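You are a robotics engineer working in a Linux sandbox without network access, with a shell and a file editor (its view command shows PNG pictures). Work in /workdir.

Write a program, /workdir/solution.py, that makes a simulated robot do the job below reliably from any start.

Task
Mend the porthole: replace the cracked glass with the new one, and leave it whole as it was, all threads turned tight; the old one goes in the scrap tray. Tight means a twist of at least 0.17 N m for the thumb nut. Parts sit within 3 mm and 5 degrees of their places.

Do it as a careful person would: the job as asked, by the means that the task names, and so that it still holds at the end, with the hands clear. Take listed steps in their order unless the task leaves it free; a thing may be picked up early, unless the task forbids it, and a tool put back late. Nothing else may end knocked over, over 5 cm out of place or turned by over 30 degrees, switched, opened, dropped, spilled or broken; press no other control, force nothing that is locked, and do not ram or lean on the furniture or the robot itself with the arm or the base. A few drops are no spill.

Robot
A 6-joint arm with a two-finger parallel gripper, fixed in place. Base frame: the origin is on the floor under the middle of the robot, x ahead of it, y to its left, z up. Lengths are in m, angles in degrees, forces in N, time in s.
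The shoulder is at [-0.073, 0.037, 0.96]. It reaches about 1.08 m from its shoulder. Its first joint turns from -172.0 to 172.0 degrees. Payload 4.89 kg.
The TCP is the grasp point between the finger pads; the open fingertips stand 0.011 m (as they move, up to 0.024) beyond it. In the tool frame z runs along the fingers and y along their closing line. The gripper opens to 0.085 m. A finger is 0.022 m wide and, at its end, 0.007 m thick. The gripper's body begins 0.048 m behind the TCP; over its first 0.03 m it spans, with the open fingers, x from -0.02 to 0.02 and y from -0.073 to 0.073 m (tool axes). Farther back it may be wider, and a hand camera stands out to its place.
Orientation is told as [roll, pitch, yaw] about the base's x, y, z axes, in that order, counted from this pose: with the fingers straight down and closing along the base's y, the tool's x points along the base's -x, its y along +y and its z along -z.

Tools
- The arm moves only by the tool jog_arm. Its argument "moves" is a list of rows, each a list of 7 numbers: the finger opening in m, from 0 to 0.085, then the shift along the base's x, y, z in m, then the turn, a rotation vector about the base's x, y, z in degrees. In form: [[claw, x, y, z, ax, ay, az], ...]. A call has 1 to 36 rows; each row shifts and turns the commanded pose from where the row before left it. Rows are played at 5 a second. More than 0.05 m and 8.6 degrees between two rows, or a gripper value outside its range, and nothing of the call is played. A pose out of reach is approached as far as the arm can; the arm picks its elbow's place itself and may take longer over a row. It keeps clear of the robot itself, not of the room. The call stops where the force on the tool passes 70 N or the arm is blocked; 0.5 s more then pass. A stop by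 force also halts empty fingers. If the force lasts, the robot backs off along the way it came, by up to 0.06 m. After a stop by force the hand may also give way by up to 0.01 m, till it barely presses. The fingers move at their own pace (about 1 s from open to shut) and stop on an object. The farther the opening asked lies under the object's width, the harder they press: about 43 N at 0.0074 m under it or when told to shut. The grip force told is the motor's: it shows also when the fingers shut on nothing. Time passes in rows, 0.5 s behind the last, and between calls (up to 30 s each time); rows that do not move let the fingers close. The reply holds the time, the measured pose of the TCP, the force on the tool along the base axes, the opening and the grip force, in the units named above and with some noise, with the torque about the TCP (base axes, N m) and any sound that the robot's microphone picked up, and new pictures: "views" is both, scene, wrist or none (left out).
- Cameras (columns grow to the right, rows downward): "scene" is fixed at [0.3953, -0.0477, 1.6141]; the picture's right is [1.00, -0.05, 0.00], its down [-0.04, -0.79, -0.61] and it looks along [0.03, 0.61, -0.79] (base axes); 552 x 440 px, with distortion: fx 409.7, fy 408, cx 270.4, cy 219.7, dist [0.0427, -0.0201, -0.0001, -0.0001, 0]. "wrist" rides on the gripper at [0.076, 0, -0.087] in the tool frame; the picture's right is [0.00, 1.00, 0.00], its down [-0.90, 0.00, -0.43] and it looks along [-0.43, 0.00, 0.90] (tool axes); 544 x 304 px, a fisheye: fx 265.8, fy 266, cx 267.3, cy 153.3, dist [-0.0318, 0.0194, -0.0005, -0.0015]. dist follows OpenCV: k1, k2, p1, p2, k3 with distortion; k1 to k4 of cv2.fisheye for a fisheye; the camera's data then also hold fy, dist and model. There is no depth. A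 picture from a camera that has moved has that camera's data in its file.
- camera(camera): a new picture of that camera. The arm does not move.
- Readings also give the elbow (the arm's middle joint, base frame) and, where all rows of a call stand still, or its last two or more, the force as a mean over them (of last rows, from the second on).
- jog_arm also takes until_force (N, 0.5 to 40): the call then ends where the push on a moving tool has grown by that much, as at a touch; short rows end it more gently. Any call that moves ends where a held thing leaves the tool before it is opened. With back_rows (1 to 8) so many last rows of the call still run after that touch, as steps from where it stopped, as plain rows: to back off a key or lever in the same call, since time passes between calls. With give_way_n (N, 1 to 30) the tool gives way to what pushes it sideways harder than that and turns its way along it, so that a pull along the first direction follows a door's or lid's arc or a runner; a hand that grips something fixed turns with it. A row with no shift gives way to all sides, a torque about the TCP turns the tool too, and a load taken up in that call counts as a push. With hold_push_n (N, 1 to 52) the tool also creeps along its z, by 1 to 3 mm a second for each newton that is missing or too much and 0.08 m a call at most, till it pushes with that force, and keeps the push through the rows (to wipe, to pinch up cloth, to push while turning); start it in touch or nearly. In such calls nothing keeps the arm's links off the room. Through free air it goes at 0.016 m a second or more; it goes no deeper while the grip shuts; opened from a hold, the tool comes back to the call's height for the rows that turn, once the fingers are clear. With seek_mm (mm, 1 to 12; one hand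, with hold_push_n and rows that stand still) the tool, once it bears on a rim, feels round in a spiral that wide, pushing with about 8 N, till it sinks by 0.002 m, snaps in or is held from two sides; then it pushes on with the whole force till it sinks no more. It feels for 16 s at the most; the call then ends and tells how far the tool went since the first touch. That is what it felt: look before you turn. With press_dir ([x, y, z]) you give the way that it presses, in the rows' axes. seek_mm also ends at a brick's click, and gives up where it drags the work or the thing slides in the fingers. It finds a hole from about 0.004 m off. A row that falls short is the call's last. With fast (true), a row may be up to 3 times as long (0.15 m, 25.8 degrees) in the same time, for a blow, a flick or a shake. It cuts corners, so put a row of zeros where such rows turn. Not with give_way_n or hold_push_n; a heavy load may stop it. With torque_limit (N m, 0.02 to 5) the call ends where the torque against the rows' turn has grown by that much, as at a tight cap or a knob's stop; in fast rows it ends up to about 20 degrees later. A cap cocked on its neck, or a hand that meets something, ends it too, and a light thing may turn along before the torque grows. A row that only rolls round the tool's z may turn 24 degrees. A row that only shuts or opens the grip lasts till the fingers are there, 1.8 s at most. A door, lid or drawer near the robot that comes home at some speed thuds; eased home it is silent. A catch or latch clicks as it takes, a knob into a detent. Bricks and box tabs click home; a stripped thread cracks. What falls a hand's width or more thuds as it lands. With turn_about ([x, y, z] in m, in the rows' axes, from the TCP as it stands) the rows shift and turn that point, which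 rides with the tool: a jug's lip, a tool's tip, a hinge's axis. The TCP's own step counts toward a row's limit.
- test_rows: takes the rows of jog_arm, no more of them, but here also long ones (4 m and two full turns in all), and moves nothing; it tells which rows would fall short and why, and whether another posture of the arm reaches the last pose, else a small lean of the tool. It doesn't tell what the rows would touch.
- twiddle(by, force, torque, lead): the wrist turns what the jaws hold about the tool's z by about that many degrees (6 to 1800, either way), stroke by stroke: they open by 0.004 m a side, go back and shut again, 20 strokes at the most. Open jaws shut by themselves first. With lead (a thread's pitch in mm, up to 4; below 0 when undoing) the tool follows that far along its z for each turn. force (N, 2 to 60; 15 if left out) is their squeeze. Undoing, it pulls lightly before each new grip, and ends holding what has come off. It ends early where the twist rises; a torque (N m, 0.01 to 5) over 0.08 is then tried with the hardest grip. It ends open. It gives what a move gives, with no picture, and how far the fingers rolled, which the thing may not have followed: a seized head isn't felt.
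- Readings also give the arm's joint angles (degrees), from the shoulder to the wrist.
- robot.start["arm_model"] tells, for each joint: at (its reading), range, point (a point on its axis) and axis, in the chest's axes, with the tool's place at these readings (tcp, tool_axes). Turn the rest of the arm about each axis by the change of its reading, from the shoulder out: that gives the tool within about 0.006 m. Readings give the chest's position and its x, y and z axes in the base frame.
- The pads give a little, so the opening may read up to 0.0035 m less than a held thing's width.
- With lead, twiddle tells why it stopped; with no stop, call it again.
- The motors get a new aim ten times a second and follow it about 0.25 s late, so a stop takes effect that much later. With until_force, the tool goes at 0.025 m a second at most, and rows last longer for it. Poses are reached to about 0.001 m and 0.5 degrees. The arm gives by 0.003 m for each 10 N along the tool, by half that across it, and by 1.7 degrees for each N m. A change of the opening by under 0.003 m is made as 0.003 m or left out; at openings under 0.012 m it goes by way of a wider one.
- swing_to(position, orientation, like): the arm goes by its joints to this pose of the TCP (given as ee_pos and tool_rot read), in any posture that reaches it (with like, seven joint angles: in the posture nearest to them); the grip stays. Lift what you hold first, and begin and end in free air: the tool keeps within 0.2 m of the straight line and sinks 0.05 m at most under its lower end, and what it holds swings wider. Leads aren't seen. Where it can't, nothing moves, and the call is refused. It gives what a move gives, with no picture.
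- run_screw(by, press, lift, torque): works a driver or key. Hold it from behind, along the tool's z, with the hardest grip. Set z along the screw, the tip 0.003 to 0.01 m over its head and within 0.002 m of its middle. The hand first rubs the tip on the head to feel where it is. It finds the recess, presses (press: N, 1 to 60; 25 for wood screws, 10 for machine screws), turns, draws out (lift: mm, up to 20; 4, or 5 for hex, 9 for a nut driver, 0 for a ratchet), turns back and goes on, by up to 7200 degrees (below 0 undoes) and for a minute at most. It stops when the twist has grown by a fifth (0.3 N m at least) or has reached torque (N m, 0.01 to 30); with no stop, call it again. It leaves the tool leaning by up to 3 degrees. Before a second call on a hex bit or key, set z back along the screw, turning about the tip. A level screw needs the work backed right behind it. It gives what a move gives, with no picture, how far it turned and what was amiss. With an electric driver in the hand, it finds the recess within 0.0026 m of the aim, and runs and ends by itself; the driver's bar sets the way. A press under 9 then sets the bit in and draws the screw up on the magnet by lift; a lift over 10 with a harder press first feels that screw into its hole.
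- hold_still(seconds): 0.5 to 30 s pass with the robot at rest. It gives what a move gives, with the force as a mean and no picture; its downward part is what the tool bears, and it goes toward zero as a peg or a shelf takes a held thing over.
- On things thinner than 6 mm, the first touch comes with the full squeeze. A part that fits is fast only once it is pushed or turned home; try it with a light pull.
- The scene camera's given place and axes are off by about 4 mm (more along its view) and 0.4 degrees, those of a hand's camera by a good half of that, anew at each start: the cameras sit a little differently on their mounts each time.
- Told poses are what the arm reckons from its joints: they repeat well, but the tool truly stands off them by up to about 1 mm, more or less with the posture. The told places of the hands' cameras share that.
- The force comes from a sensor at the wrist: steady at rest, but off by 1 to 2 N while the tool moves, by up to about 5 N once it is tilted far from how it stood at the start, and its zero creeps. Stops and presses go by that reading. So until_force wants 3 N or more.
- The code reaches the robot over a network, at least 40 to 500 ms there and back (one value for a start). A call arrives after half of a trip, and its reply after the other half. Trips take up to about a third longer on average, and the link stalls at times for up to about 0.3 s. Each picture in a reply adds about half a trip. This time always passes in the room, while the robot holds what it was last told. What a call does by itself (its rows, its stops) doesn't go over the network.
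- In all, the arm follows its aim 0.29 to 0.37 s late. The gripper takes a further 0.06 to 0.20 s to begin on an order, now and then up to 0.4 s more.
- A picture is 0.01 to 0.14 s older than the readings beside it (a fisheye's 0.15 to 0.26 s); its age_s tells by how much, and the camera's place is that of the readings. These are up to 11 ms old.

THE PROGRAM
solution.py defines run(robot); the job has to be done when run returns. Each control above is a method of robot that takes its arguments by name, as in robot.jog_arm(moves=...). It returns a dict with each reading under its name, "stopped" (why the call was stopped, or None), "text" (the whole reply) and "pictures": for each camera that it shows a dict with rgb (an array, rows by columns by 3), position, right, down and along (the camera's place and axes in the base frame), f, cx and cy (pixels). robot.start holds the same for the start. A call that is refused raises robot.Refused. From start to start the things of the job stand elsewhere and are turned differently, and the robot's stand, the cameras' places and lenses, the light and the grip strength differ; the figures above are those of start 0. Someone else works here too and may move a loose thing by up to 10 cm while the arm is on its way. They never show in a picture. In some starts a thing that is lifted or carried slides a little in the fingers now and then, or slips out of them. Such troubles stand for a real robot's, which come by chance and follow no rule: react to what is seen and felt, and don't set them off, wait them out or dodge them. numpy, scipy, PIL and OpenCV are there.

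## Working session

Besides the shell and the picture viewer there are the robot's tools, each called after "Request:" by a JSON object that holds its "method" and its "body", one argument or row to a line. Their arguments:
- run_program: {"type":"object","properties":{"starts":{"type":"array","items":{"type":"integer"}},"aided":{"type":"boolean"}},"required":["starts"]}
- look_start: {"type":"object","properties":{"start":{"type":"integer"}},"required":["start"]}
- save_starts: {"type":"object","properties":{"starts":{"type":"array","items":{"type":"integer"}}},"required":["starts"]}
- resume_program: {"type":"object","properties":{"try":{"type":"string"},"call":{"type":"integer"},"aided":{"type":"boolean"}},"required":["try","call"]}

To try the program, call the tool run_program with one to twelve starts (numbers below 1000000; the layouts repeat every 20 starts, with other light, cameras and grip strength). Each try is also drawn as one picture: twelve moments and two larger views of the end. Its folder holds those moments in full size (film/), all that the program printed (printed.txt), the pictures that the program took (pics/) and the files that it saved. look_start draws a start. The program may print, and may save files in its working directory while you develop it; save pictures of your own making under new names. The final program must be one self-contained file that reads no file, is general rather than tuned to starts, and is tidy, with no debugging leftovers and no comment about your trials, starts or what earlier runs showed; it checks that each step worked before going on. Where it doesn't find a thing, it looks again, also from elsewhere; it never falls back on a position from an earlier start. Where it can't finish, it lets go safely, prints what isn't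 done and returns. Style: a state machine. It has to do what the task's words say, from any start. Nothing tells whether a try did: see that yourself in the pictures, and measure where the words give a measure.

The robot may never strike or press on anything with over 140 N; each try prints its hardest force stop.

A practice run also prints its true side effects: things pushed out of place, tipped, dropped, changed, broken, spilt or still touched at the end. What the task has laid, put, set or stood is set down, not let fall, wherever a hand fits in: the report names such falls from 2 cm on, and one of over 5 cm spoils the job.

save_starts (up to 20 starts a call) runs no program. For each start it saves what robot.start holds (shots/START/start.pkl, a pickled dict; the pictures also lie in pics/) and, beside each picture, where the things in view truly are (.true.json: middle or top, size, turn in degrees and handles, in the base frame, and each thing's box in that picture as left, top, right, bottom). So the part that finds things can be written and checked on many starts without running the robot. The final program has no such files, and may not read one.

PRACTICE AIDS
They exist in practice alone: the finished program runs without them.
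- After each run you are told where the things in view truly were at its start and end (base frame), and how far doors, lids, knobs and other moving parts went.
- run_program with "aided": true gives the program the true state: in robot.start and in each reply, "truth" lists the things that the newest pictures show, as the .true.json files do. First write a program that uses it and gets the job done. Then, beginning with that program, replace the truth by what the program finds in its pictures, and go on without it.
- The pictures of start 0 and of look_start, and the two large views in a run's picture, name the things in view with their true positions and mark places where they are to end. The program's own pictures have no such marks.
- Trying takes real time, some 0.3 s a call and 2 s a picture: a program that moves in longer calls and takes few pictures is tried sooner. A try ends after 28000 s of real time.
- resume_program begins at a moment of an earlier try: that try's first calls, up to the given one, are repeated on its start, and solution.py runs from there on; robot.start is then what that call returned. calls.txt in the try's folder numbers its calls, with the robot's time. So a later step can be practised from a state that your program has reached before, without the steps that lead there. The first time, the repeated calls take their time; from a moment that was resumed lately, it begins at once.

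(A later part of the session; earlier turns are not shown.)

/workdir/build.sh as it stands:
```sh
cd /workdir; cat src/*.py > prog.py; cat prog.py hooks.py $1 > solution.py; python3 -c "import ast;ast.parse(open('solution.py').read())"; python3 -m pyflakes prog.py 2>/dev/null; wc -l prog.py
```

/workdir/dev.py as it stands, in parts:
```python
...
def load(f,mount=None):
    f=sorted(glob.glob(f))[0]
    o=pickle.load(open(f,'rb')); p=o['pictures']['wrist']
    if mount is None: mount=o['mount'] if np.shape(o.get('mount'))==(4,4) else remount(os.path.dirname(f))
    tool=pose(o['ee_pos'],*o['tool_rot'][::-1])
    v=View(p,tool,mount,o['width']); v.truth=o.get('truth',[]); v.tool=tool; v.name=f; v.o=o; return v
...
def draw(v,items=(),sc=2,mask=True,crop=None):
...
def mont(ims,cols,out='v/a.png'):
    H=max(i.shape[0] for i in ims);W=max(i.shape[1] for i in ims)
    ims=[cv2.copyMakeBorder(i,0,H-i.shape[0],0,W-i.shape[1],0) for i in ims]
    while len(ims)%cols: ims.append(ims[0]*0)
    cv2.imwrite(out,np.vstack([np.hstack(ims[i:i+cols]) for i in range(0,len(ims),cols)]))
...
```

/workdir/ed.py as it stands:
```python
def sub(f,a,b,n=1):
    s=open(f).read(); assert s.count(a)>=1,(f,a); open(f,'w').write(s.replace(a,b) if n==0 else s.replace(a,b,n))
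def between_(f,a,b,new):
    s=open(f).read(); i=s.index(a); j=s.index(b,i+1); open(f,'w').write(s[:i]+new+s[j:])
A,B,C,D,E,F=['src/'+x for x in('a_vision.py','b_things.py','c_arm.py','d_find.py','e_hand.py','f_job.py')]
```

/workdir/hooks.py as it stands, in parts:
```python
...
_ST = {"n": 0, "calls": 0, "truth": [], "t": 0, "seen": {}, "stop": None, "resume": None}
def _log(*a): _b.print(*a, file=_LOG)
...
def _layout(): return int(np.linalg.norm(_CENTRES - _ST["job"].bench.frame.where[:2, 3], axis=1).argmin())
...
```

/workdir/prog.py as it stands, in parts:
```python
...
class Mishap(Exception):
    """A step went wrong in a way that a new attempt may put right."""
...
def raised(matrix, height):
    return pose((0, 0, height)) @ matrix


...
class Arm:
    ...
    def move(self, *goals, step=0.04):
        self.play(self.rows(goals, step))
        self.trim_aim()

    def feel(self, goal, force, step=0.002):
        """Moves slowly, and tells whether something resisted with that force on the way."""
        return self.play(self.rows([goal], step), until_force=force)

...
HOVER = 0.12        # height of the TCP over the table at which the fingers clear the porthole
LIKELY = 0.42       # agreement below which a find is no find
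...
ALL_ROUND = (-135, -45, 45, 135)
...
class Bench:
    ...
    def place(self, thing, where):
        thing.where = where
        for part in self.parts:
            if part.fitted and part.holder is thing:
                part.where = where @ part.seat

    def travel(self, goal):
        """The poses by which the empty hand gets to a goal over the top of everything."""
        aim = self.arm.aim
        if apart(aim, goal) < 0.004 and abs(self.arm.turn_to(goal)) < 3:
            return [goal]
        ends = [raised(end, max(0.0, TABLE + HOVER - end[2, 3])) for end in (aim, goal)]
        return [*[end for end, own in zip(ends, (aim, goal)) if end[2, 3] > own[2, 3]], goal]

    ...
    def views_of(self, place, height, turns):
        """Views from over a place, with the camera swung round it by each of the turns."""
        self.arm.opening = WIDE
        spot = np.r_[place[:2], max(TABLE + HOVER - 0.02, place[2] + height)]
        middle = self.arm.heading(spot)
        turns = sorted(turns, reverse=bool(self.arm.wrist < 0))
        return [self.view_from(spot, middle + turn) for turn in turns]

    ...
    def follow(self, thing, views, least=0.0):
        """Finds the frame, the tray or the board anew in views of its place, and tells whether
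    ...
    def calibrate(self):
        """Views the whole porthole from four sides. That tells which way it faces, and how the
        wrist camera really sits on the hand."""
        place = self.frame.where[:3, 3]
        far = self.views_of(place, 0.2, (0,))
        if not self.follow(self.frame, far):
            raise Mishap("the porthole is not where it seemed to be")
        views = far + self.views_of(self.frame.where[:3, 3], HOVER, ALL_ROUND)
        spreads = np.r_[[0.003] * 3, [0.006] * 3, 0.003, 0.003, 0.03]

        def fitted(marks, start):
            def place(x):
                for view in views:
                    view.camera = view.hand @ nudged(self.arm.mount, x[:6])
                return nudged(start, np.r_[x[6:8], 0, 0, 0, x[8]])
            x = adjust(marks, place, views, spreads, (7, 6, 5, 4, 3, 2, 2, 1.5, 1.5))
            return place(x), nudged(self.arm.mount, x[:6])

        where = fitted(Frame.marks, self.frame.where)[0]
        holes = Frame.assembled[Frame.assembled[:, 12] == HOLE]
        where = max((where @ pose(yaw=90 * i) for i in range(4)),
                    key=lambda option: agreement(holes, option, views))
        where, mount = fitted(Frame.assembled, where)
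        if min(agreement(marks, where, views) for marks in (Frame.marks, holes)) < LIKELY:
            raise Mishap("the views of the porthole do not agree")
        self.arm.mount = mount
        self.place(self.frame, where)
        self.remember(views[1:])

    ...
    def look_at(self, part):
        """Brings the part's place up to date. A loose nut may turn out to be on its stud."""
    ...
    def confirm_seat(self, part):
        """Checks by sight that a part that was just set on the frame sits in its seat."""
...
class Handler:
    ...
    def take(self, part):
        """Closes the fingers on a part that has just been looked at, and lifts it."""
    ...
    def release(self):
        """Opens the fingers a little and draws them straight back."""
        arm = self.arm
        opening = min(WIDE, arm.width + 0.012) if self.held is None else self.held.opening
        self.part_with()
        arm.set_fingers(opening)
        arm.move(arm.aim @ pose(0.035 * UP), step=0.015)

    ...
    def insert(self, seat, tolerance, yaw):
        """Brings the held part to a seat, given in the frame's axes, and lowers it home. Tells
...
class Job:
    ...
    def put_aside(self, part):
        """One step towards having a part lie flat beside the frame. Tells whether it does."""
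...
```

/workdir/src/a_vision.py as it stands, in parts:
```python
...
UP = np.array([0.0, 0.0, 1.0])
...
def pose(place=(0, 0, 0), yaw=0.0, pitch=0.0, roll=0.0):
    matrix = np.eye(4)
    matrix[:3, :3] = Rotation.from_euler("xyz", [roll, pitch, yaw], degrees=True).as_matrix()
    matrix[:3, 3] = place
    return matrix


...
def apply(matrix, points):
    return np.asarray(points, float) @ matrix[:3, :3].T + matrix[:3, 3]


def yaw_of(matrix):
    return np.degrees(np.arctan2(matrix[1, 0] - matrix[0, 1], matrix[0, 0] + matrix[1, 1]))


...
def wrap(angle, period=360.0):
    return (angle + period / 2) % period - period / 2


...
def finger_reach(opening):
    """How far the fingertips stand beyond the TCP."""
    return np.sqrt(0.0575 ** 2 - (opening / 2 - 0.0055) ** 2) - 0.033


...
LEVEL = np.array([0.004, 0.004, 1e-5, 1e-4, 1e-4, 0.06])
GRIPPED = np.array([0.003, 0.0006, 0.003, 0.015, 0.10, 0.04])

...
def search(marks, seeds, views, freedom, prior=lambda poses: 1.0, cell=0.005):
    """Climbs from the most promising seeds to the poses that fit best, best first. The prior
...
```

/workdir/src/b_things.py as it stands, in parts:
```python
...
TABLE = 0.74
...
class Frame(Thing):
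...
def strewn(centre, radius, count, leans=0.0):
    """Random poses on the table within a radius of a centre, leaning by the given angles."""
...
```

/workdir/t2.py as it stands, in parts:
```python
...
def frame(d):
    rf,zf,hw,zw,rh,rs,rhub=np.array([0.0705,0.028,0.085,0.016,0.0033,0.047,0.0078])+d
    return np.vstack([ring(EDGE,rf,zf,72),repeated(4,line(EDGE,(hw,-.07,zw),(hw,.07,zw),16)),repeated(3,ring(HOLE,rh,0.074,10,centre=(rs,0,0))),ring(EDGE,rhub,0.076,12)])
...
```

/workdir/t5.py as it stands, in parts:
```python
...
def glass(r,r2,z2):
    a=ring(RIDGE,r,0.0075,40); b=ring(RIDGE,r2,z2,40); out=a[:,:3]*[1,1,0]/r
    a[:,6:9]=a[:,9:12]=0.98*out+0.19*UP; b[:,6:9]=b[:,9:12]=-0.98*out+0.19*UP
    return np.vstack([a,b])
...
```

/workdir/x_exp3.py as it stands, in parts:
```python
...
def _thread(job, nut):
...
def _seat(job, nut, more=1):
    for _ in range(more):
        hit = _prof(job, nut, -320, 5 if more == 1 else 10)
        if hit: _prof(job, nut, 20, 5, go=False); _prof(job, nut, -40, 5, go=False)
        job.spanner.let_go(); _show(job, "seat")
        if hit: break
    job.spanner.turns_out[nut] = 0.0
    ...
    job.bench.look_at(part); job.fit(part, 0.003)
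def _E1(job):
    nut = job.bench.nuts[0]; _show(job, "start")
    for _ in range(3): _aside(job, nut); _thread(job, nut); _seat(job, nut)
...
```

View /workdir/v/a.png

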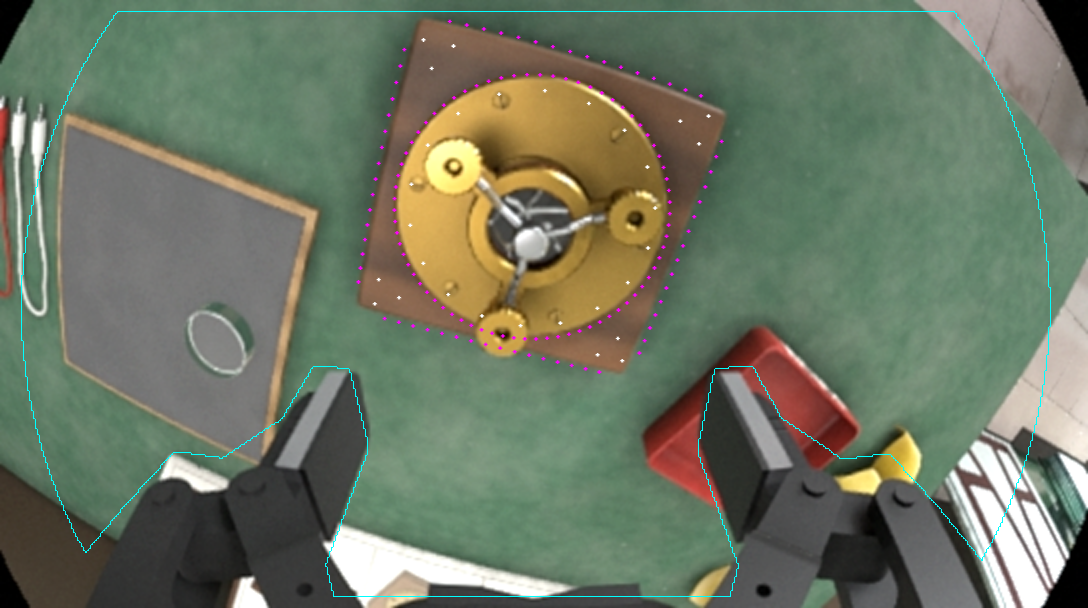

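```bash
cd /workdir && python3 - <<'E'
from ed import *
sub(D,'''        far = self.views_of(place, 0.2, (0,))
        if not self.follow(self.frame, far):
            raise Mishap("the porthole is not where it seemed to be")
        views = far + self.views_of(self.frame.where[:3, 3], HOVER, ALL_ROUND)
''','''        far = self.views_of(place, 0.2, (0,))
        where, score = search(Frame.marks, strewn(place, 0.03, 5000), far, LEVEL + UPRIGHT)[0]
        if score < LIKELY:
            raise Mishap("the porthole is not where it seemed to be")
        self.arm.mount = raised(self.arm.mount, TABLE - where[2, 3])
        self.place(self.frame, raised(where, TABLE - where[2, 3]))
        views = far + self.views_of(self.frame.where[:3, 3], HOVER, ALL_ROUND)
''')
sub(A,'''GRIPPED = ''','''UPRIGHT = np.array([0.004, 0.004, 0.008, 1e-4, 1e-4, 0.06])
GRIPPED = ''')
E
grep -v "^  c\|^  pic" runs/018_start245/log.txt | cut -c1-210 | sed -n '5,22p;60,100p'; grep -n "fit_new_glass" runs/018_start245/log.txt | head -3
```

```text
== STATE find_new_glass t=21 call 6
SPOT frame r=0.01 [471.8 474.4 740.0 y-0.7 t0.0] 0.66 err [-1.2, -0.6, 0.5] tilt 0
SPOT scrap tray r=0.45 [616.9 656.0 740.0 y93.3 t0.0] 0.70 err [-7.1, -7.0, -0.0] tilt 0
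SPOT board r=0.45 [647.6 233.6 740.0 y-97.2 t0.0] 0.66 
SURVEY None
CANDIDATES new glass r=0.42 [533.2 79.1 763.1 y178.8 t47.8] 0.55 [540.0 627.0 783.4 y-174.0 t49.9] 0.43 [578.9 774.1 756.6 y-55.8 t36.7] 0.39
CANDIDATES new glass r=0.04 [554.0 110.1 763.1 y-48.8 t50.0] 0.30 [537.3 112.3 763.1 y-59.5 t50.2] 0.30 [566.2 108.2 763.9 y10.4 t49.9] 0.29
CANDIDATES new glass r=0.04 [541.0 648.9 781.8 y-175.3 t52.1] 0.00 [539.6 660.7 784.0 y9.2 t50.6] 0.00 [540.5 651.5 782.9 y-163.2 t51.1] 0.00
CANDIDATES new glass r=0.04 [566.4 788.0 760.4 y-177.1 t47.6] 0.42 [580.5 767.6 762.9 y136.1 t48.2] 0.30 [589.2 764.6 754.2 y29.0 t48.6] 0.00
CANDIDATES new glass r=0.04 [510.9 187.5 763.6 y26.0 t52.7] 0.00 [515.3 214.5 759.9 y-94.7 t52.5] 0.00 [511.3 180.2 760.1 y146.2 t52.8] 0.00
CANDIDATES new glass r=0.04 [468.7 472.2 792.8 y-64.1 t16.6] 0.46 [469.2 471.6 792.1 y95.6 t0.0] 0.38 [469.2 472.0 791.2 y108.5 t0.0] 0.37
## t=80 find new glass: the new glass is not to be found
== STATE recover t=80 call 19
SPOT frame r=0.01 [472.5 475.3 740.0 y-0.7 t0.0] 0.73 err [-0.5, 0.3, 0.5] tilt 0
== STATE find_new_glass t=86 call 22
SPOT frame r=0.01 [471.8 474.5 740.1 y-0.8 t0.0] 0.67 err [-1.2, -0.5, 0.6] tilt 0
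SPOT scrap tray r=0.01 [623.6 660.8 740.0 y-176.9 t0.0] 0.73 err [-0.4, -2.1, -0.0] tilt 0
SPOT board r=0.01 [647.7 234.1 740.0 y-97.1 t0.0] 0.71 
== STATE recover t=273 call 69
SPOT frame r=0.01 [472.6 475.1 740.0 y-0.7 t0.0] 0.72 err [-0.4, 0.1, 0.5] tilt 0
== STATE find_new_glass t=281 call 72
SPOT frame r=0.01 [471.8 474.7 740.0 y-0.6 t0.0] 0.68 err [-1.2, -0.3, 0.5] tilt 0
SPOT scrap tray r=0.01 [624.2 661.0 740.0 y-177.0 t0.0] 0.73 err [0.2, -2.0, -0.0] tilt 0
SPOT board r=0.01 [647.5 234.0 740.0 y-97.1 t0.0] 0.67 
SURVEY None
CANDIDATES new glass r=0.42 [740.8 343.6 747.5 y-152.4 t14.9] 0.84 [556.9 107.8 752.8 y-93.6 t32.9] 0.72 [624.5 114.4 752.7 y167.6 t32.9] 0.63
CANDIDATES new glass r=0.04 [742.5 345.2 747.8 y15.3 t15.1] 0.90 [745.1 346.6 750.3 y-114.0 t13.5] 0.57 [745.1 346.5 750.4 y77.7 t14.2] 0.57
LOCATE new glass [742.5 345.2 747.8 y81.1 t15.1] err [-0.2, -0.7, 1.6] tilt 15
== STATE find_tray t=301 call 77
== STATE remove_nuts t=301 call 77
SPOT frame r=0.01 [472.2 474.8 740.0 y-0.7 t0.0] 0.73 err [-0.8, -0.2, 0.5] tilt 0
CHOOSE [600.6 475.1 771.0 y80.3 t0.0]
LOWER first nut 0.4
== STATE remove_nuts t=385 call 102
CANDIDATES first nut r=0.04 [600.3 474.7 739.7 y117.3 t0.0] 0.70 [600.2 474.6 739.8 y76.6 t0.0] 0.69 [600.2 474.6 739.7 y70.2 t0.0] 0.69
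LOCATE first nut [600.3 474.7 739.7 y0.0 t0.0] err [0.3, -0.3, -0.3] tilt 0
== STATE remove_nuts t=391 call 104
SPOT frame r=0.01 [472.5 474.9 740.0 y-0.8 t0.0] 0.73 err [-0.5, -0.1, 0.5] tilt 0
CHOOSE [448.6 595.1 771.0 y87.0 t0.0]
LOWER second nut -0.3
== STATE remove_nuts t=475 call 129
CANDIDATES second nut r=0.04 [448.9 595.3 739.9 y61.3 t0.0] 0.73 [448.8 595.3 739.9 y91.0 t0.0] 0.73 [448.8 595.2 739.9 y88.7 t0.0] 0.71
LOCATE second nut [448.9 595.3 739.9 y0.0 t0.0] err [-0.1, 0.3, -0.1] tilt 0
== STATE remove_nuts t=482 call 131
SPOT frame r=0.01 [472.5 475.2 740.0 y-0.7 t0.0] 0.73 err [-0.5, 0.2, 0.5] tilt 0
CHOOSE [448.6 355.1 771.0 y81.1 t0.0]
LOWER third nut -0.4
== STATE remove_nuts t=566 call 156
CANDIDATES third nut r=0.04 [448.6 356.0 740.2 y89.4 t0.0] 0.71 [448.6 355.9 740.1 y73.5 t0.0] 0.71 [448.7 356.1 740.1 y-128.4 t0.0] 0.69
LOCATE third nut [448.6 356.0 740.2 y0.0 t0.0] err [-0.4, -0.0, 0.2] tilt 0
== STATE remove_guard t=572 call 158
SPOT frame r=0.01 [471.5 474.5 740.0 y-0.7 t0.0] 0.72 err [-0.5, -0.5, 0.5] tilt 0
SPOT scrap tray r=0.01 [623.9 660.7 740.0 y-176.7 t0.0] 0.68 err [-0.1, -2.3, -0.0] tilt 0
SPOT board r=0.01 [647.6 233.8 740.0 y-97.1 t0.0] 0.64 
SURVEY None
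SPOT frame r=0.01 [472.3 475.3 740.0 y-0.7 t0.0] 0.74 err [0.3, 0.3, 0.5] tilt 0
CHOOSE [320.3 355.2 777.1 y-0.7 t0.1]
LOWER guard -0.3
== STATE remove_guard t=611 call 171
403:== STATE fit_new_glass t=698 call 199
422:== STATE fit_new_glass t=721 call 208
504:== STATE fit_new_glass t=841 call 239
```

```bash
cd /workdir && grep -v "^  c" runs/019_start262/log.txt | cut -c1-200 | awk '/slipped/{f=1} f' | grep -v "^SPOT\|^PROF\|STATE" | tr '\n' '|' | sed 's/|  pic / p/g' | tr '|' '\n' | head -48
```

```text
## t=273 remove nuts: the held part slipped out of the fingers p17 p18 p19 p20
CANDIDATES first nut r=0.04 [691.8 510.6 739.6 y-77.7 t0.0] 0.73 [691.7 510.5 739.7 y-20.3 t0.0] 0.72 [691.7 510.6 739.8 y58.7 t0.0] 0.72
LOCATE first nut [691.8 510.6 739.6 y0.0 t0.0] err [-1.2, 0.6, -0.4] tilt 0 p21 p22
CANDIDATES second nut r=0.04 [523.6 583.9 740.5 y1.2 t0.0] 0.73 [523.6 583.9 740.5 y-119.5 t0.0] 0.72 [523.6 584.0 740.6 y-14.9 t0.0] 0.72
LOCATE second nut [523.6 583.9 740.5 y0.0 t0.0] err [-1.4, -0.1, 0.5] tilt 0 p23 p24
CANDIDATES third nut r=0.04 [548.8 426.0 777.6 y50.6 t60.2] 0.70 [548.9 426.7 777.6 y1.0 t60.8] 0.70 [548.9 426.1 778.9 y-102.6 t61.3] 0.69
LOCATE third nut [548.8 426.0 777.6 y179.6 t60.2] err [-0.2, -0.0, 1.1] tilt 63
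CHOOSE [535.2 429.5 800.3 y8.9 t19.7]
## t=317 remove nuts: the hand finds no room for the third nut p25 p26 p27 p28
CANDIDATES first nut r=0.04 [692.1 510.3 739.8 y12.4 t0.0] 0.69 [692.2 510.3 739.8 y12.1 t0.0] 0.69 [692.1 510.2 739.9 y118.1 t0.0] 0.69
LOCATE first nut [692.1 510.3 739.8 y0.0 t0.0] err [-0.9, 0.3, -0.2] tilt 0 p29 p30
CANDIDATES second nut r=0.04 [523.8 583.8 739.9 y76.1 t0.0] 0.71 [523.9 583.7 740.0 y-7.0 t0.0] 0.66 [523.9 583.7 739.9 y10.0 t0.0] 0.66
LOCATE second nut [523.8 583.8 739.9 y0.0 t0.0] err [-1.2, -0.2, -0.1] tilt 0 p31 p32
CANDIDATES third nut r=0.04 [539.5 456.6 802.6 y156.6 t66.3] 0.55 [558.0 460.4 809.3 y-95.2 t113.5] 0.51 [559.1 454.7 809.9 y74.4 t106.9] 0.45 p33 p34
CANDIDATES third nut r=0.02 [541.5 456.3 799.6 y5.9 t66.7] 0.57 [541.2 456.7 800.0 y51.4 t65.6] 0.54 [555.9 465.1 810.2 y45.5 t112.5] 0.53 p35 p36 p37 p38
CHANGES 
CANDIDATES third nut r=0.11 [546.9 420.9 786.6 y118.8 t155.0] 0.27 [558.2 439.4 775.2 y-159.8 t66.5] 0.21 [542.5 450.5 807.1 y5.3 t76.4] 0.16 p39 p40 p41
CANDIDATES third nut r=0.16 [558.7 465.2 805.7 y-61.2 t94.7] 0.41 [540.6 457.5 804.6 y118.0 t85.5] 0.40 [543.7 449.5 809.8 y121.9 t87.5] 0.39 p42 p43
CANDIDATES third nut r=0.04 [540.3 458.3 802.7 y138.1 t72.9] 0.51 [558.7 464.1 807.6 y122.7 t110.0] 0.47 [540.6 456.5 805.0 y-40.3 t72.2] 0.46 p44 p45
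CANDIDATES third nut r=0.04 [556.7 465.0 808.4 y-134.1 t112.9] 0.56 [540.2 457.6 801.1 y-179.3 t67.6] 0.56 [539.4 458.0 802.4 y137.3 t68.1] 0.52 p46 p47 p48
SURVEY None
CANDIDATES third nut r=0.42 [539.4 468.7 803.0 y59.8 t80.1] 0.46 [602.9 827.6 743.5 y-25.2 t37.7] 0.27 [658.2 819.4 754.3 y22.7 t100.9] 0.25 p49 p50
CANDIDATES third nut r=0.04 [611.6 861.7 752.3 y120.4 t56.0] 0.26 [612.9 861.8 753.2 y-44.3 t53.9] 0.26 [613.7 861.5 753.8 y162.6 t53.8] 0.25 p51 p52
CANDIDATES third nut r=0.04 [633.8 842.1 758.0 y-40.5 t81.3] 0.24 [633.6 841.9 757.8 y-81.9 t80.6] 0.24 [633.7 841.6 758.4 y-149.4 t82.0] 0.21 p53 p54
CANDIDATES third nut r=0.04 [638.4 791.5 742.3 y27.9 t46.3] 0.35 [660.8 815.4 748.5 y12.9 t47.1] 0.25 [664.2 779.0 760.3 y31.2 t140.3] 0.24 p55 p56
CANDIDATES third nut r=0.04 [598.7 841.8 755.0 y-129.0 t128.9] 0.37 [606.0 820.1 751.5 y-68.8 t59.5] 0.29 [600.9 835.7 756.8 y-121.0 t124.7] 0.25 p57 p58
CANDIDATES third nut r=0.04 [691.6 509.2 742.5 y-167.8 t0.0] 0.00 [691.7 509.5 741.9 y-7.1 t0.0] 0.00 [693.5 517.7 749.0 y-166.7 t45.0] 0.00
LOCATE third nut [541.5 456.3 799.6 y24.3 t66.7] err [4.3, 34.0, 21.4] tilt 90
CHOOSE [541.8 463.2 825.9 y20.1 t20.2]
## t=461 remove nuts: the fingers did not close on the third nut p59 p60 p61 p62
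CANDIDATES first nut r=0.04 [692.0 510.4 739.8 y-1.8 t0.0] 0.71 [692.0 510.4 739.8 y-6.7 t0.0] 0.68 [692.0 510.4 739.7 y14.6 t0.0] 0.68
LOCATE first nut [692.0 510.4 739.8 y0.0 t0.0] err [-1.0, 0.4, -0.2] tilt 0 p63 p64
CANDIDATES second nut r=0.04 [523.9 583.7 740.0 y-115.1 t0.0] 0.72 [523.9 583.7 739.8 y2.4 t0.0] 0.71 [523.9 583.7 739.9 y2.2 t0.0] 0.71
LOCATE second nut [523.9 583.7 740.0 y0.0 t0.0] err [-1.1, -0.3, -0.0] tilt 0 p65 p66
CANDIDATES third nut r=0.04 [541.8 456.0 799.1 y24.4 t65.6] 0.57 [557.7 463.8 807.2 y81.2 t114.6] 0.52 [556.6 464.8 808.4 y178.7 t113.3] 0.50 p67 p68 p69 p70
CHANGES 
CANDIDATES third nut r=0.11 [532.3 429.3 785.2 y-158.9 t129.6] 0.24 [554.2 434.3 793.2 y168.8 t54.7] 0.22 [553.3 437.1 798.2 y-16.6 t84.8] 0.20 p71 p72 p73
CANDIDATES third nut r=0.16 [576.9 484.0 805.7 y26.9 t87.4] 0.32 [691.1 509.5 740.4 y70.9 t0.0] 0.00 [523.9 583.9 739.3 y-65.6 t0.0] 0.00 p74 p75
CANDIDATES third nut r=0.04 [559.0 466.0 807.3 y-140.5 t100.1] 0.39 [560.5 459.2 806.1 y-89.7 t93.7] 0.35 [590.6 495.2 807.3 y-158.1 t104.4] 0.23 p76 p77
CANDIDATES third nut r=0.04 [691.9 509.0 742.5 y48.3 t0.0] 0.00 [691.7 508.9 743.1 y-78.5 t0.0] 0.00 [692.2 515.9 747.5 y90.5 t33.1] 0.00 p78 p79
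CANDIDATES third nut r=0.04 [528.5 580.0 747.9 y-108.4 t35.4] 0.00 [529.3 581.0 748.2 y72.9 t36.8] 0.00 [526.5 589.4 747.1 y116.4 t34.3] 0.00 p80 p81 p82
SURVEY None
CANDIDATES third nut r=0.42 [553.8 474.7 809.8 y-140.3 t99.0] 0.41 [613.8 877.1 759.1 y11.2 t114.5] 0.23 [611.2 851.1 749.7 y46.0 t52.8] 0.22 p83 p84
CANDIDATES third nut r=0.04 [542.1 457.2 800.2 y23.1 t69.8] 0.50 [559.6 459.1 807.0 y-89.3 t103.7] 0.44 [533.5 463.2 781.1 y84.0 t78.1] 0.40 p85 p86
CANDIDATES third nut r=0.02 [541.7 455.5 799.8 y27.2 t67.8] 0.53 [556.2 462.3 813.5 y-40.1 t111.7] 0.45 [544.1 453.4 797.6 y27.3 t64.8] 0.00 p87 p88
CANDIDATES third nut r=0.04 [603.7 856.5 750.4 y-90.0 t95.1] 0.31 [589.3 866.4 747.2 y50.8 t74.8] 0.30 [603.8 853.3 752.3 y53.5 t106.9] 0.24 p89 p90
CANDIDATES third nut r=0.04 [605.0 853.0 755.5 y-138.1 t93.2] 0.27 [592.5 867.5 754.8 y-61.0 t85.8] 0.27 [604.3 854.4 753.9 y-113.8 t87.7] 0.24 p91 p92
CANDIDATES third nut r=0.04 [596.8 840.2 758.3 y-120.9 t125.5] 0.35 [598.7 823.6 747.3 y-170.6 t57.8] 0.35 [600.0 839.7 758.5 y137.7 t120.9] 0.33 p93 p94
```

```bash
cd /workdir && sed -n 403,520p runs/018_start245/log.txt | grep -v "^SPOT" | cut -c1-190 | head -44; cat > t9.py <<'E'
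from dev import *
d='runs/018_start245/'
import re
L=open(d+'log.txt').read().split('\n')
ims=[]
n=[int(l.split()[1]) for l in L[403:425] if l.startswith('  pic')][:2]
for i in [6,7]+n:
    v=load(d+'%03d.pkl'%i); ims.append(draw(v,sc=3,mask=False,crop=((0.743,0.346,0.755),60)))
d='runs/019_start262/'
for i in (23,24,35,36,37,38,31,32):
    v=load(d+'%03d.pkl'%i); ims.append(draw(v,sc=3,mask=False,crop=((0.545,0.425,0.78),60)))
mont(ims,4)
E
python3 t9.py
```

```text
== STATE fit_new_glass t=698 call 199
  c200 t=702.0 n=13  [0.7421, 0.345, 0.8483] [0.0, 0.0, -30.8] F [-0.4, 0.5, 0.3] Tz 0.0 w 0.0851 0.1 q7 47.5 
  pic 92
  c201 t=706.4 n=17  [0.7422, 0.3452, 0.8476] [0.2, -0.1, 68.7] F [-0.5, 0.4, 0.3] Tz -0.01 w 0.0851 0.0 q7 -52.0 
  pic 93
CANDIDATES new glass r=0.04 [742.8 345.3 747.3 y86.5 t15.0] 0.90 [741.5 345.8 749.7 y77.6 t13.1] 0.70 [745.3 346.7 750.2 y-17.2 t14.5] 0.55
LOCATE new glass [742.8 345.3 747.3 y82.2 t15.0] err [0.1, -0.6, 1.0] tilt 15
CHOOSE [743.8 352.8 775.3 y37.2 t15.0]
  c203 t=710.2 n=9  [0.7444, 0.3601, 0.8026] [-10.8, 10.4, 36.1] F [-0.1, 0.1, 1.0] Tz -0.01 w 0.0664 0.1 q7 -14.4 
  c204 t=713.1 n=10 until_force=6 [0.7441, 0.3525, 0.7751] [-10.7, 10.4, 36.1] F [-0.1, 0.1, 1.0] Tz -0.01 w 0.0664 0.1 q7 -15.0 
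  c205 t=714.5 n=1  [0.744, 0.3525, 0.7751] [-10.7, 10.4, 36.2] F [-0.2, 0.1, 1.2] Tz 0.0 w 0.0432 0.2 q7 -15.0 
## t=714 fit new glass: the fingers did not close on the new glass
== STATE recover t=714 call 205
  c206 t=715.8 n=1  [0.744, 0.3525, 0.7751] [-10.7, 10.4, 36.2] F [-0.1, 0.2, 0.9] Tz -0.01 w 0.0553 0.2 q7 -15.0 
  c207 t=717.2 n=3  [0.7455, 0.3616, 0.8089] [-10.7, 10.4, 36.2] F [-0.3, -0.2, 0.2] Tz -0.03 w 0.0553 0.1 q7 -14.4 
  c208 t=720.6 n=13  [0.4729, 0.4755, 0.86] [-0.2, 0.0, -0.7] F [0.2, 0.2, 0.1] Tz -0.02 w 0.0851 0.0 q7 37.5 
JUMP glass [0.743 0.348 0.754] [0.783, 0.409, 0.748]
  pic 94
== STATE fit_new_glass t=721 call 208
  c209 t=724.0 n=11  [0.7429, 0.3454, 0.847] [0.1, 0.2, -33.5] F [0.1, 0.4, 0.2] Tz -0.01 w 0.0851 0.2 q7 50.2 
  pic 95
  c210 t=728.3 n=17  [0.7428, 0.3452, 0.8473] [0.0, -0.1, 66.6] F [-0.3, 0.4, 0.3] Tz -0.01 w 0.0851 0.0 q7 -49.9 
  pic 96
CANDIDATES new glass r=0.04 [744.1 312.0 752.2 y69.1 t28.7] 0.12 [745.8 309.1 752.8 y-22.5 t29.2] 0.12 [744.2 311.7 750.4 y57.1 t22.6] 0.12
  c211 t=731.9 n=8  [0.7427, 0.3452, 0.9376] [-0.1, 0.0, 106.7] F [-0.3, 0.4, -0.3] Tz -0.03 w 0.0851 0.1 q7 -90.0 
  pic 97
  c212 t=735.5 n=13  [0.7429, 0.3453, 0.937] [-0.3, 0.0, 16.6] F [-0.3, 0.3, -0.7] Tz -0.01 w 0.0851 0.1 q7 0.2 
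  pic 98
  c213 t=739.0 n=13  [0.743, 0.3454, 0.9375] [0.0, -0.1, -73.3] F [-0.3, 0.3, -0.3] Tz -0.02 w 0.0851 0.0 q7 90.0 
  pic 99
CANDIDATES new glass r=0.16 [783.6 409.0 739.7 y-168.6 t0.0] 0.55 [879.1 414.3 763.0 y10.9 t47.1] 0.27 [902.1 339.5 745.1 y13.2 t0.0] 0.20
  c214 t=744.7 n=8  [0.7833, 0.409, 0.9512] [-0.1, -0.1, -30.4] F [-0.4, 0.3, -0.1] Tz -0.02 w 0.0851 0.0 q7 50.7 
  pic 100
  c215 t=748.7 n=15  [0.7833, 0.4088, 0.9251] [0.1, 0.2, 69.4] F [-0.4, 0.4, 0.5] Tz 0.0 w 0.0851 0.1 q7 -49.1 
  pic 101
CANDIDATES new glass r=0.04 [783.4 409.4 739.8 y15.5 t0.0] 0.56 [783.5 409.4 739.4 y-132.8 t0.0] 0.56 [783.4 409.4 739.4 y37.7 t0.0] 0.56
  c216 t=751.2 n=4  [0.8317, 0.3926, 0.8896] [0.1, 0.3, 68.0] F [-0.3, 0.6, 0.2] Tz -0.01 w 0.0851 0.1 q7 -49.9 
  pic 102
  c217 t=755.2 n=15  [0.8322, 0.3923, 0.9006] [-0.2, 0.0, -32.1] F [-0.2, 0.2, -0.4] Tz -0.02 w 0.0851 0.1 q7 50.2 
  pic 103
CANDIDATES new glass r=0.04 [919.5 403.4 748.0 y-170.5 t22.5] 0.23 [891.5 445.3 750.2 y-173.1 t11.1] 0.21 [918.2 403.8 749.9 y3.3 t22.9] 0.20
  c218 t=757.9 n=4  [0.8614, 0.3241, 0.9098] [0.3, 0.0, -36.6] F [-0.4, 0.6, 0.0] Tz -0.02 w 0.0851 0.2 q7 49.6 
  pic 104
  c219 t=761.9 n=15  [0.861, 0.3239, 0.8749] [0.0, -0.1, 63.0] F [-0.9, 0.1, 1.4] Tz -0.03 w 0.0851 0.0 q7 -50.0 
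```

View /workdir/v/a.png

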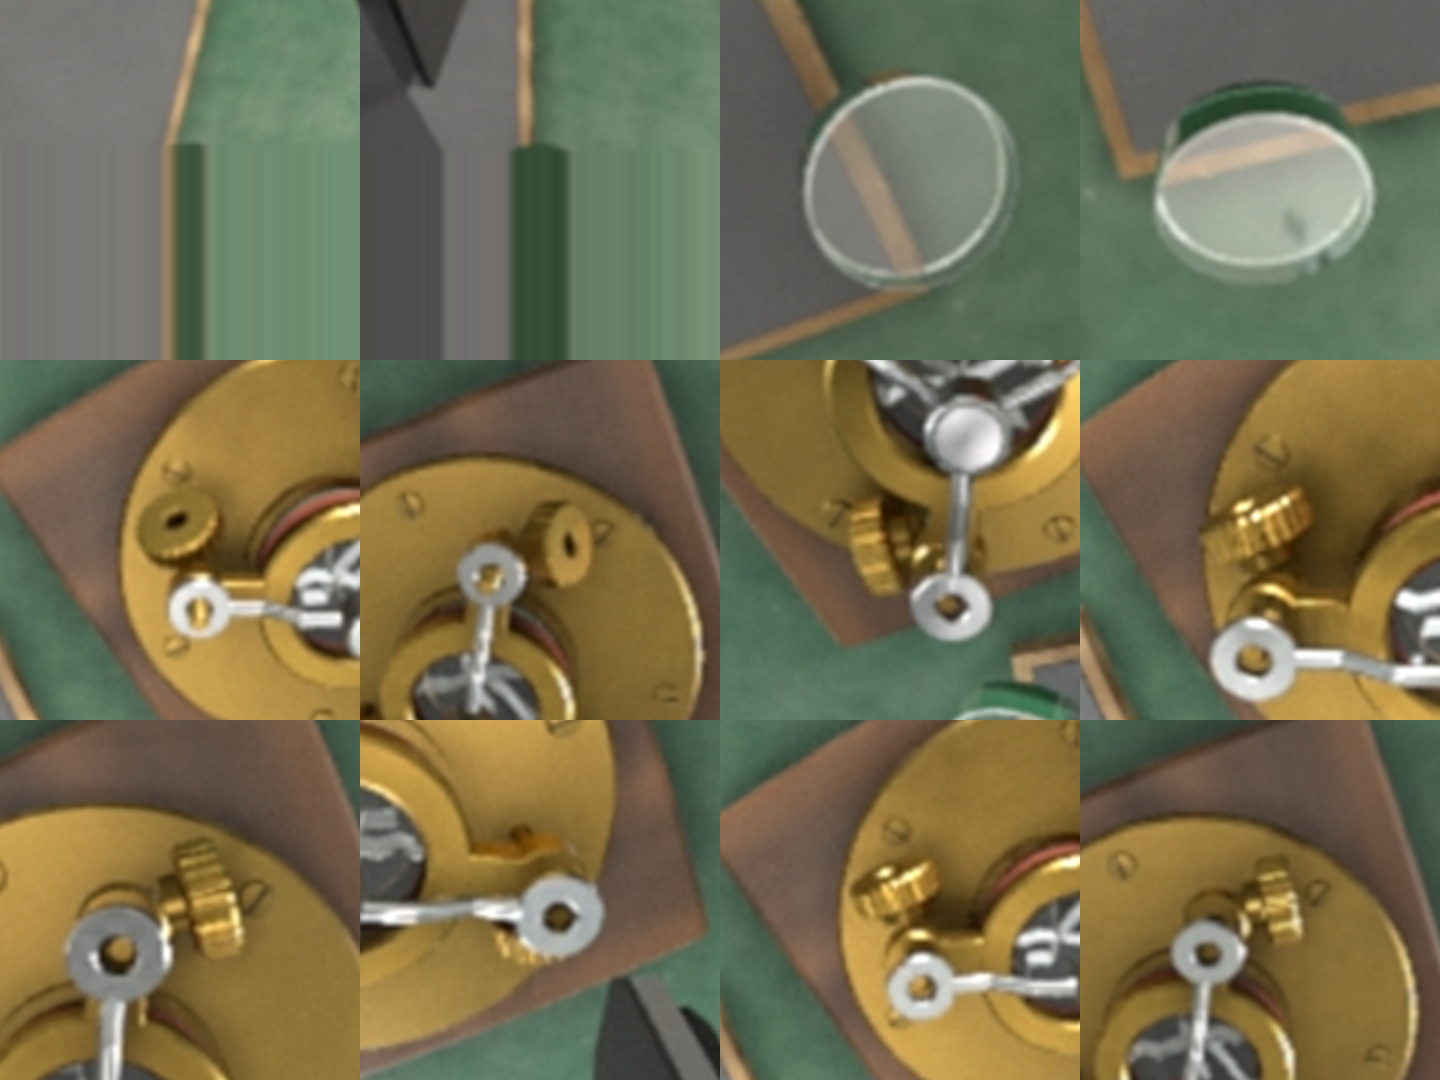

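```bash
cd /workdir && python3 - <<'E'
s=open('x_exp3.py').read()
s=s[:s.index('def _E1(job)')]+'''
def _touch(job, local, tag, press=0):
    arm, b = job.arm, job.bench
    hand = pose(apply(b.frame.where, local) + finger_reach(0) * UP, yaw_of(b.frame.where))
    arm.opening = 0.0
    arm.move(*b.travel(raised(hand, 0.004)))
    f0 = arm.robot.hold_still(seconds=1)["ft_force"][2]; out = []
    for force in (3, 4) + ((press,) if press else ()):
        arm.feel(raised(arm.aim, -0.009 - 0.0004 * force), force, 0.0007 if force < 9 else 0.002)
        arm.reading = o = arm.robot.hold_still(seconds=1)
        out.append("%.1f@%.1f" % (1000 * (o["ee_pos"][2] - hand[2, 3]), o["ft_force"][2] - f0))
    arm.move(raised(hand, 0.02))
    _log("PROF touch", tag, *out)
    if press: _touch(job, local, tag + " after press")
_MODE = {0: "old", 1: "new", 2: "press", 3: "yaw", 6: "oldturned", 12: "new", 9: "press", 10: "yaw", 11: "old", 13: "new"}
def _after(name, fn, once=True):
    f = getattr(Job, name)
    def g(self):
        r = f(self)
        if r is None or r.__name__ != name: r = fn(self) or r
        return r
    g.__name__ = name; setattr(Job, name, g)
def _P(): return 35 if _MODE[_layout()] == "press" else 0
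KNOB, GLASS, RING = (0, 0, 0.076), (0, 0, 0.044), (0, 0, 0.056)
_after("find_tray", lambda j: _touch(j, KNOB, "knob tight"))
_after("remove_nuts", lambda j: _touch(j, KNOB, "knob loose"))
def _ring(j, tag, press=0): _touch(j, (-0.024, 0, 0.056), tag, press)
_after("remove_guard", lambda j: _ring(j, "bezel before"))
def _old(j):
    _touch(j, GLASS, "glass before"); b = j.bench
    if _MODE[_layout()].startswith("old"):
        while not j.put_aside(b.old_glass): pass
        b.new_glass, b.old_glass = b.old_glass, b.new_glass
        return j.fit_new_glass
_after("remove_bezel", _old)
def _fng(self):
    b, h = self.bench, self.handler; glass = b.new_glass; mode = _MODE[_layout()]
    b.look_at(glass)
    t = min([t for t in _ST["truth"] if "glass" in t["name"]], key=lambda t: np.linalg.norm(np.array(t["centre"]) - glass.where[:3, 3]))
    h.take(glass); yaw = yaw_of(b.frame.where)
    if mode in ("yaw", "old", "oldturned"):
        yaw += wrap(yaw_of(self.arm.aim) + (yaw - 90) - t["yaw"] - yaw, 180) + (20 if mode == "oldturned" else 0)
    h.insert(glass.seat, 0.0022, yaw); h.release(); b.confirm_seat(glass)
    _log("PROF glass", mode, [(t["name"], t["centre"], t["yaw"]) for t in _ST["truth"] if "glass" in t["name"] or "frame" in t["name"]])
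    _touch(self, GLASS, "glass after", _P())
    return self.fit_bezel
_fng.__name__ = "fit_new_glass"; Job.fit_new_glass = _fng
_after("fit_bezel", lambda j: _ring(j, "bezel after"))
def _guard(j):
    _touch(j, KNOB, "knob after", _P())
    for nut in j.bench.nuts: _thread(j, nut); _seat(j, nut)
    _touch(j, KNOB, "knob end"); _ST["stop"] = "fit_nuts"
_after("fit_guard", _guard)
TIME_LIMIT = 1500
'''
open('x_exp4.py','w').write(s)
E
bash build.sh x_exp4.py
```

```text
1735 prog.py
```

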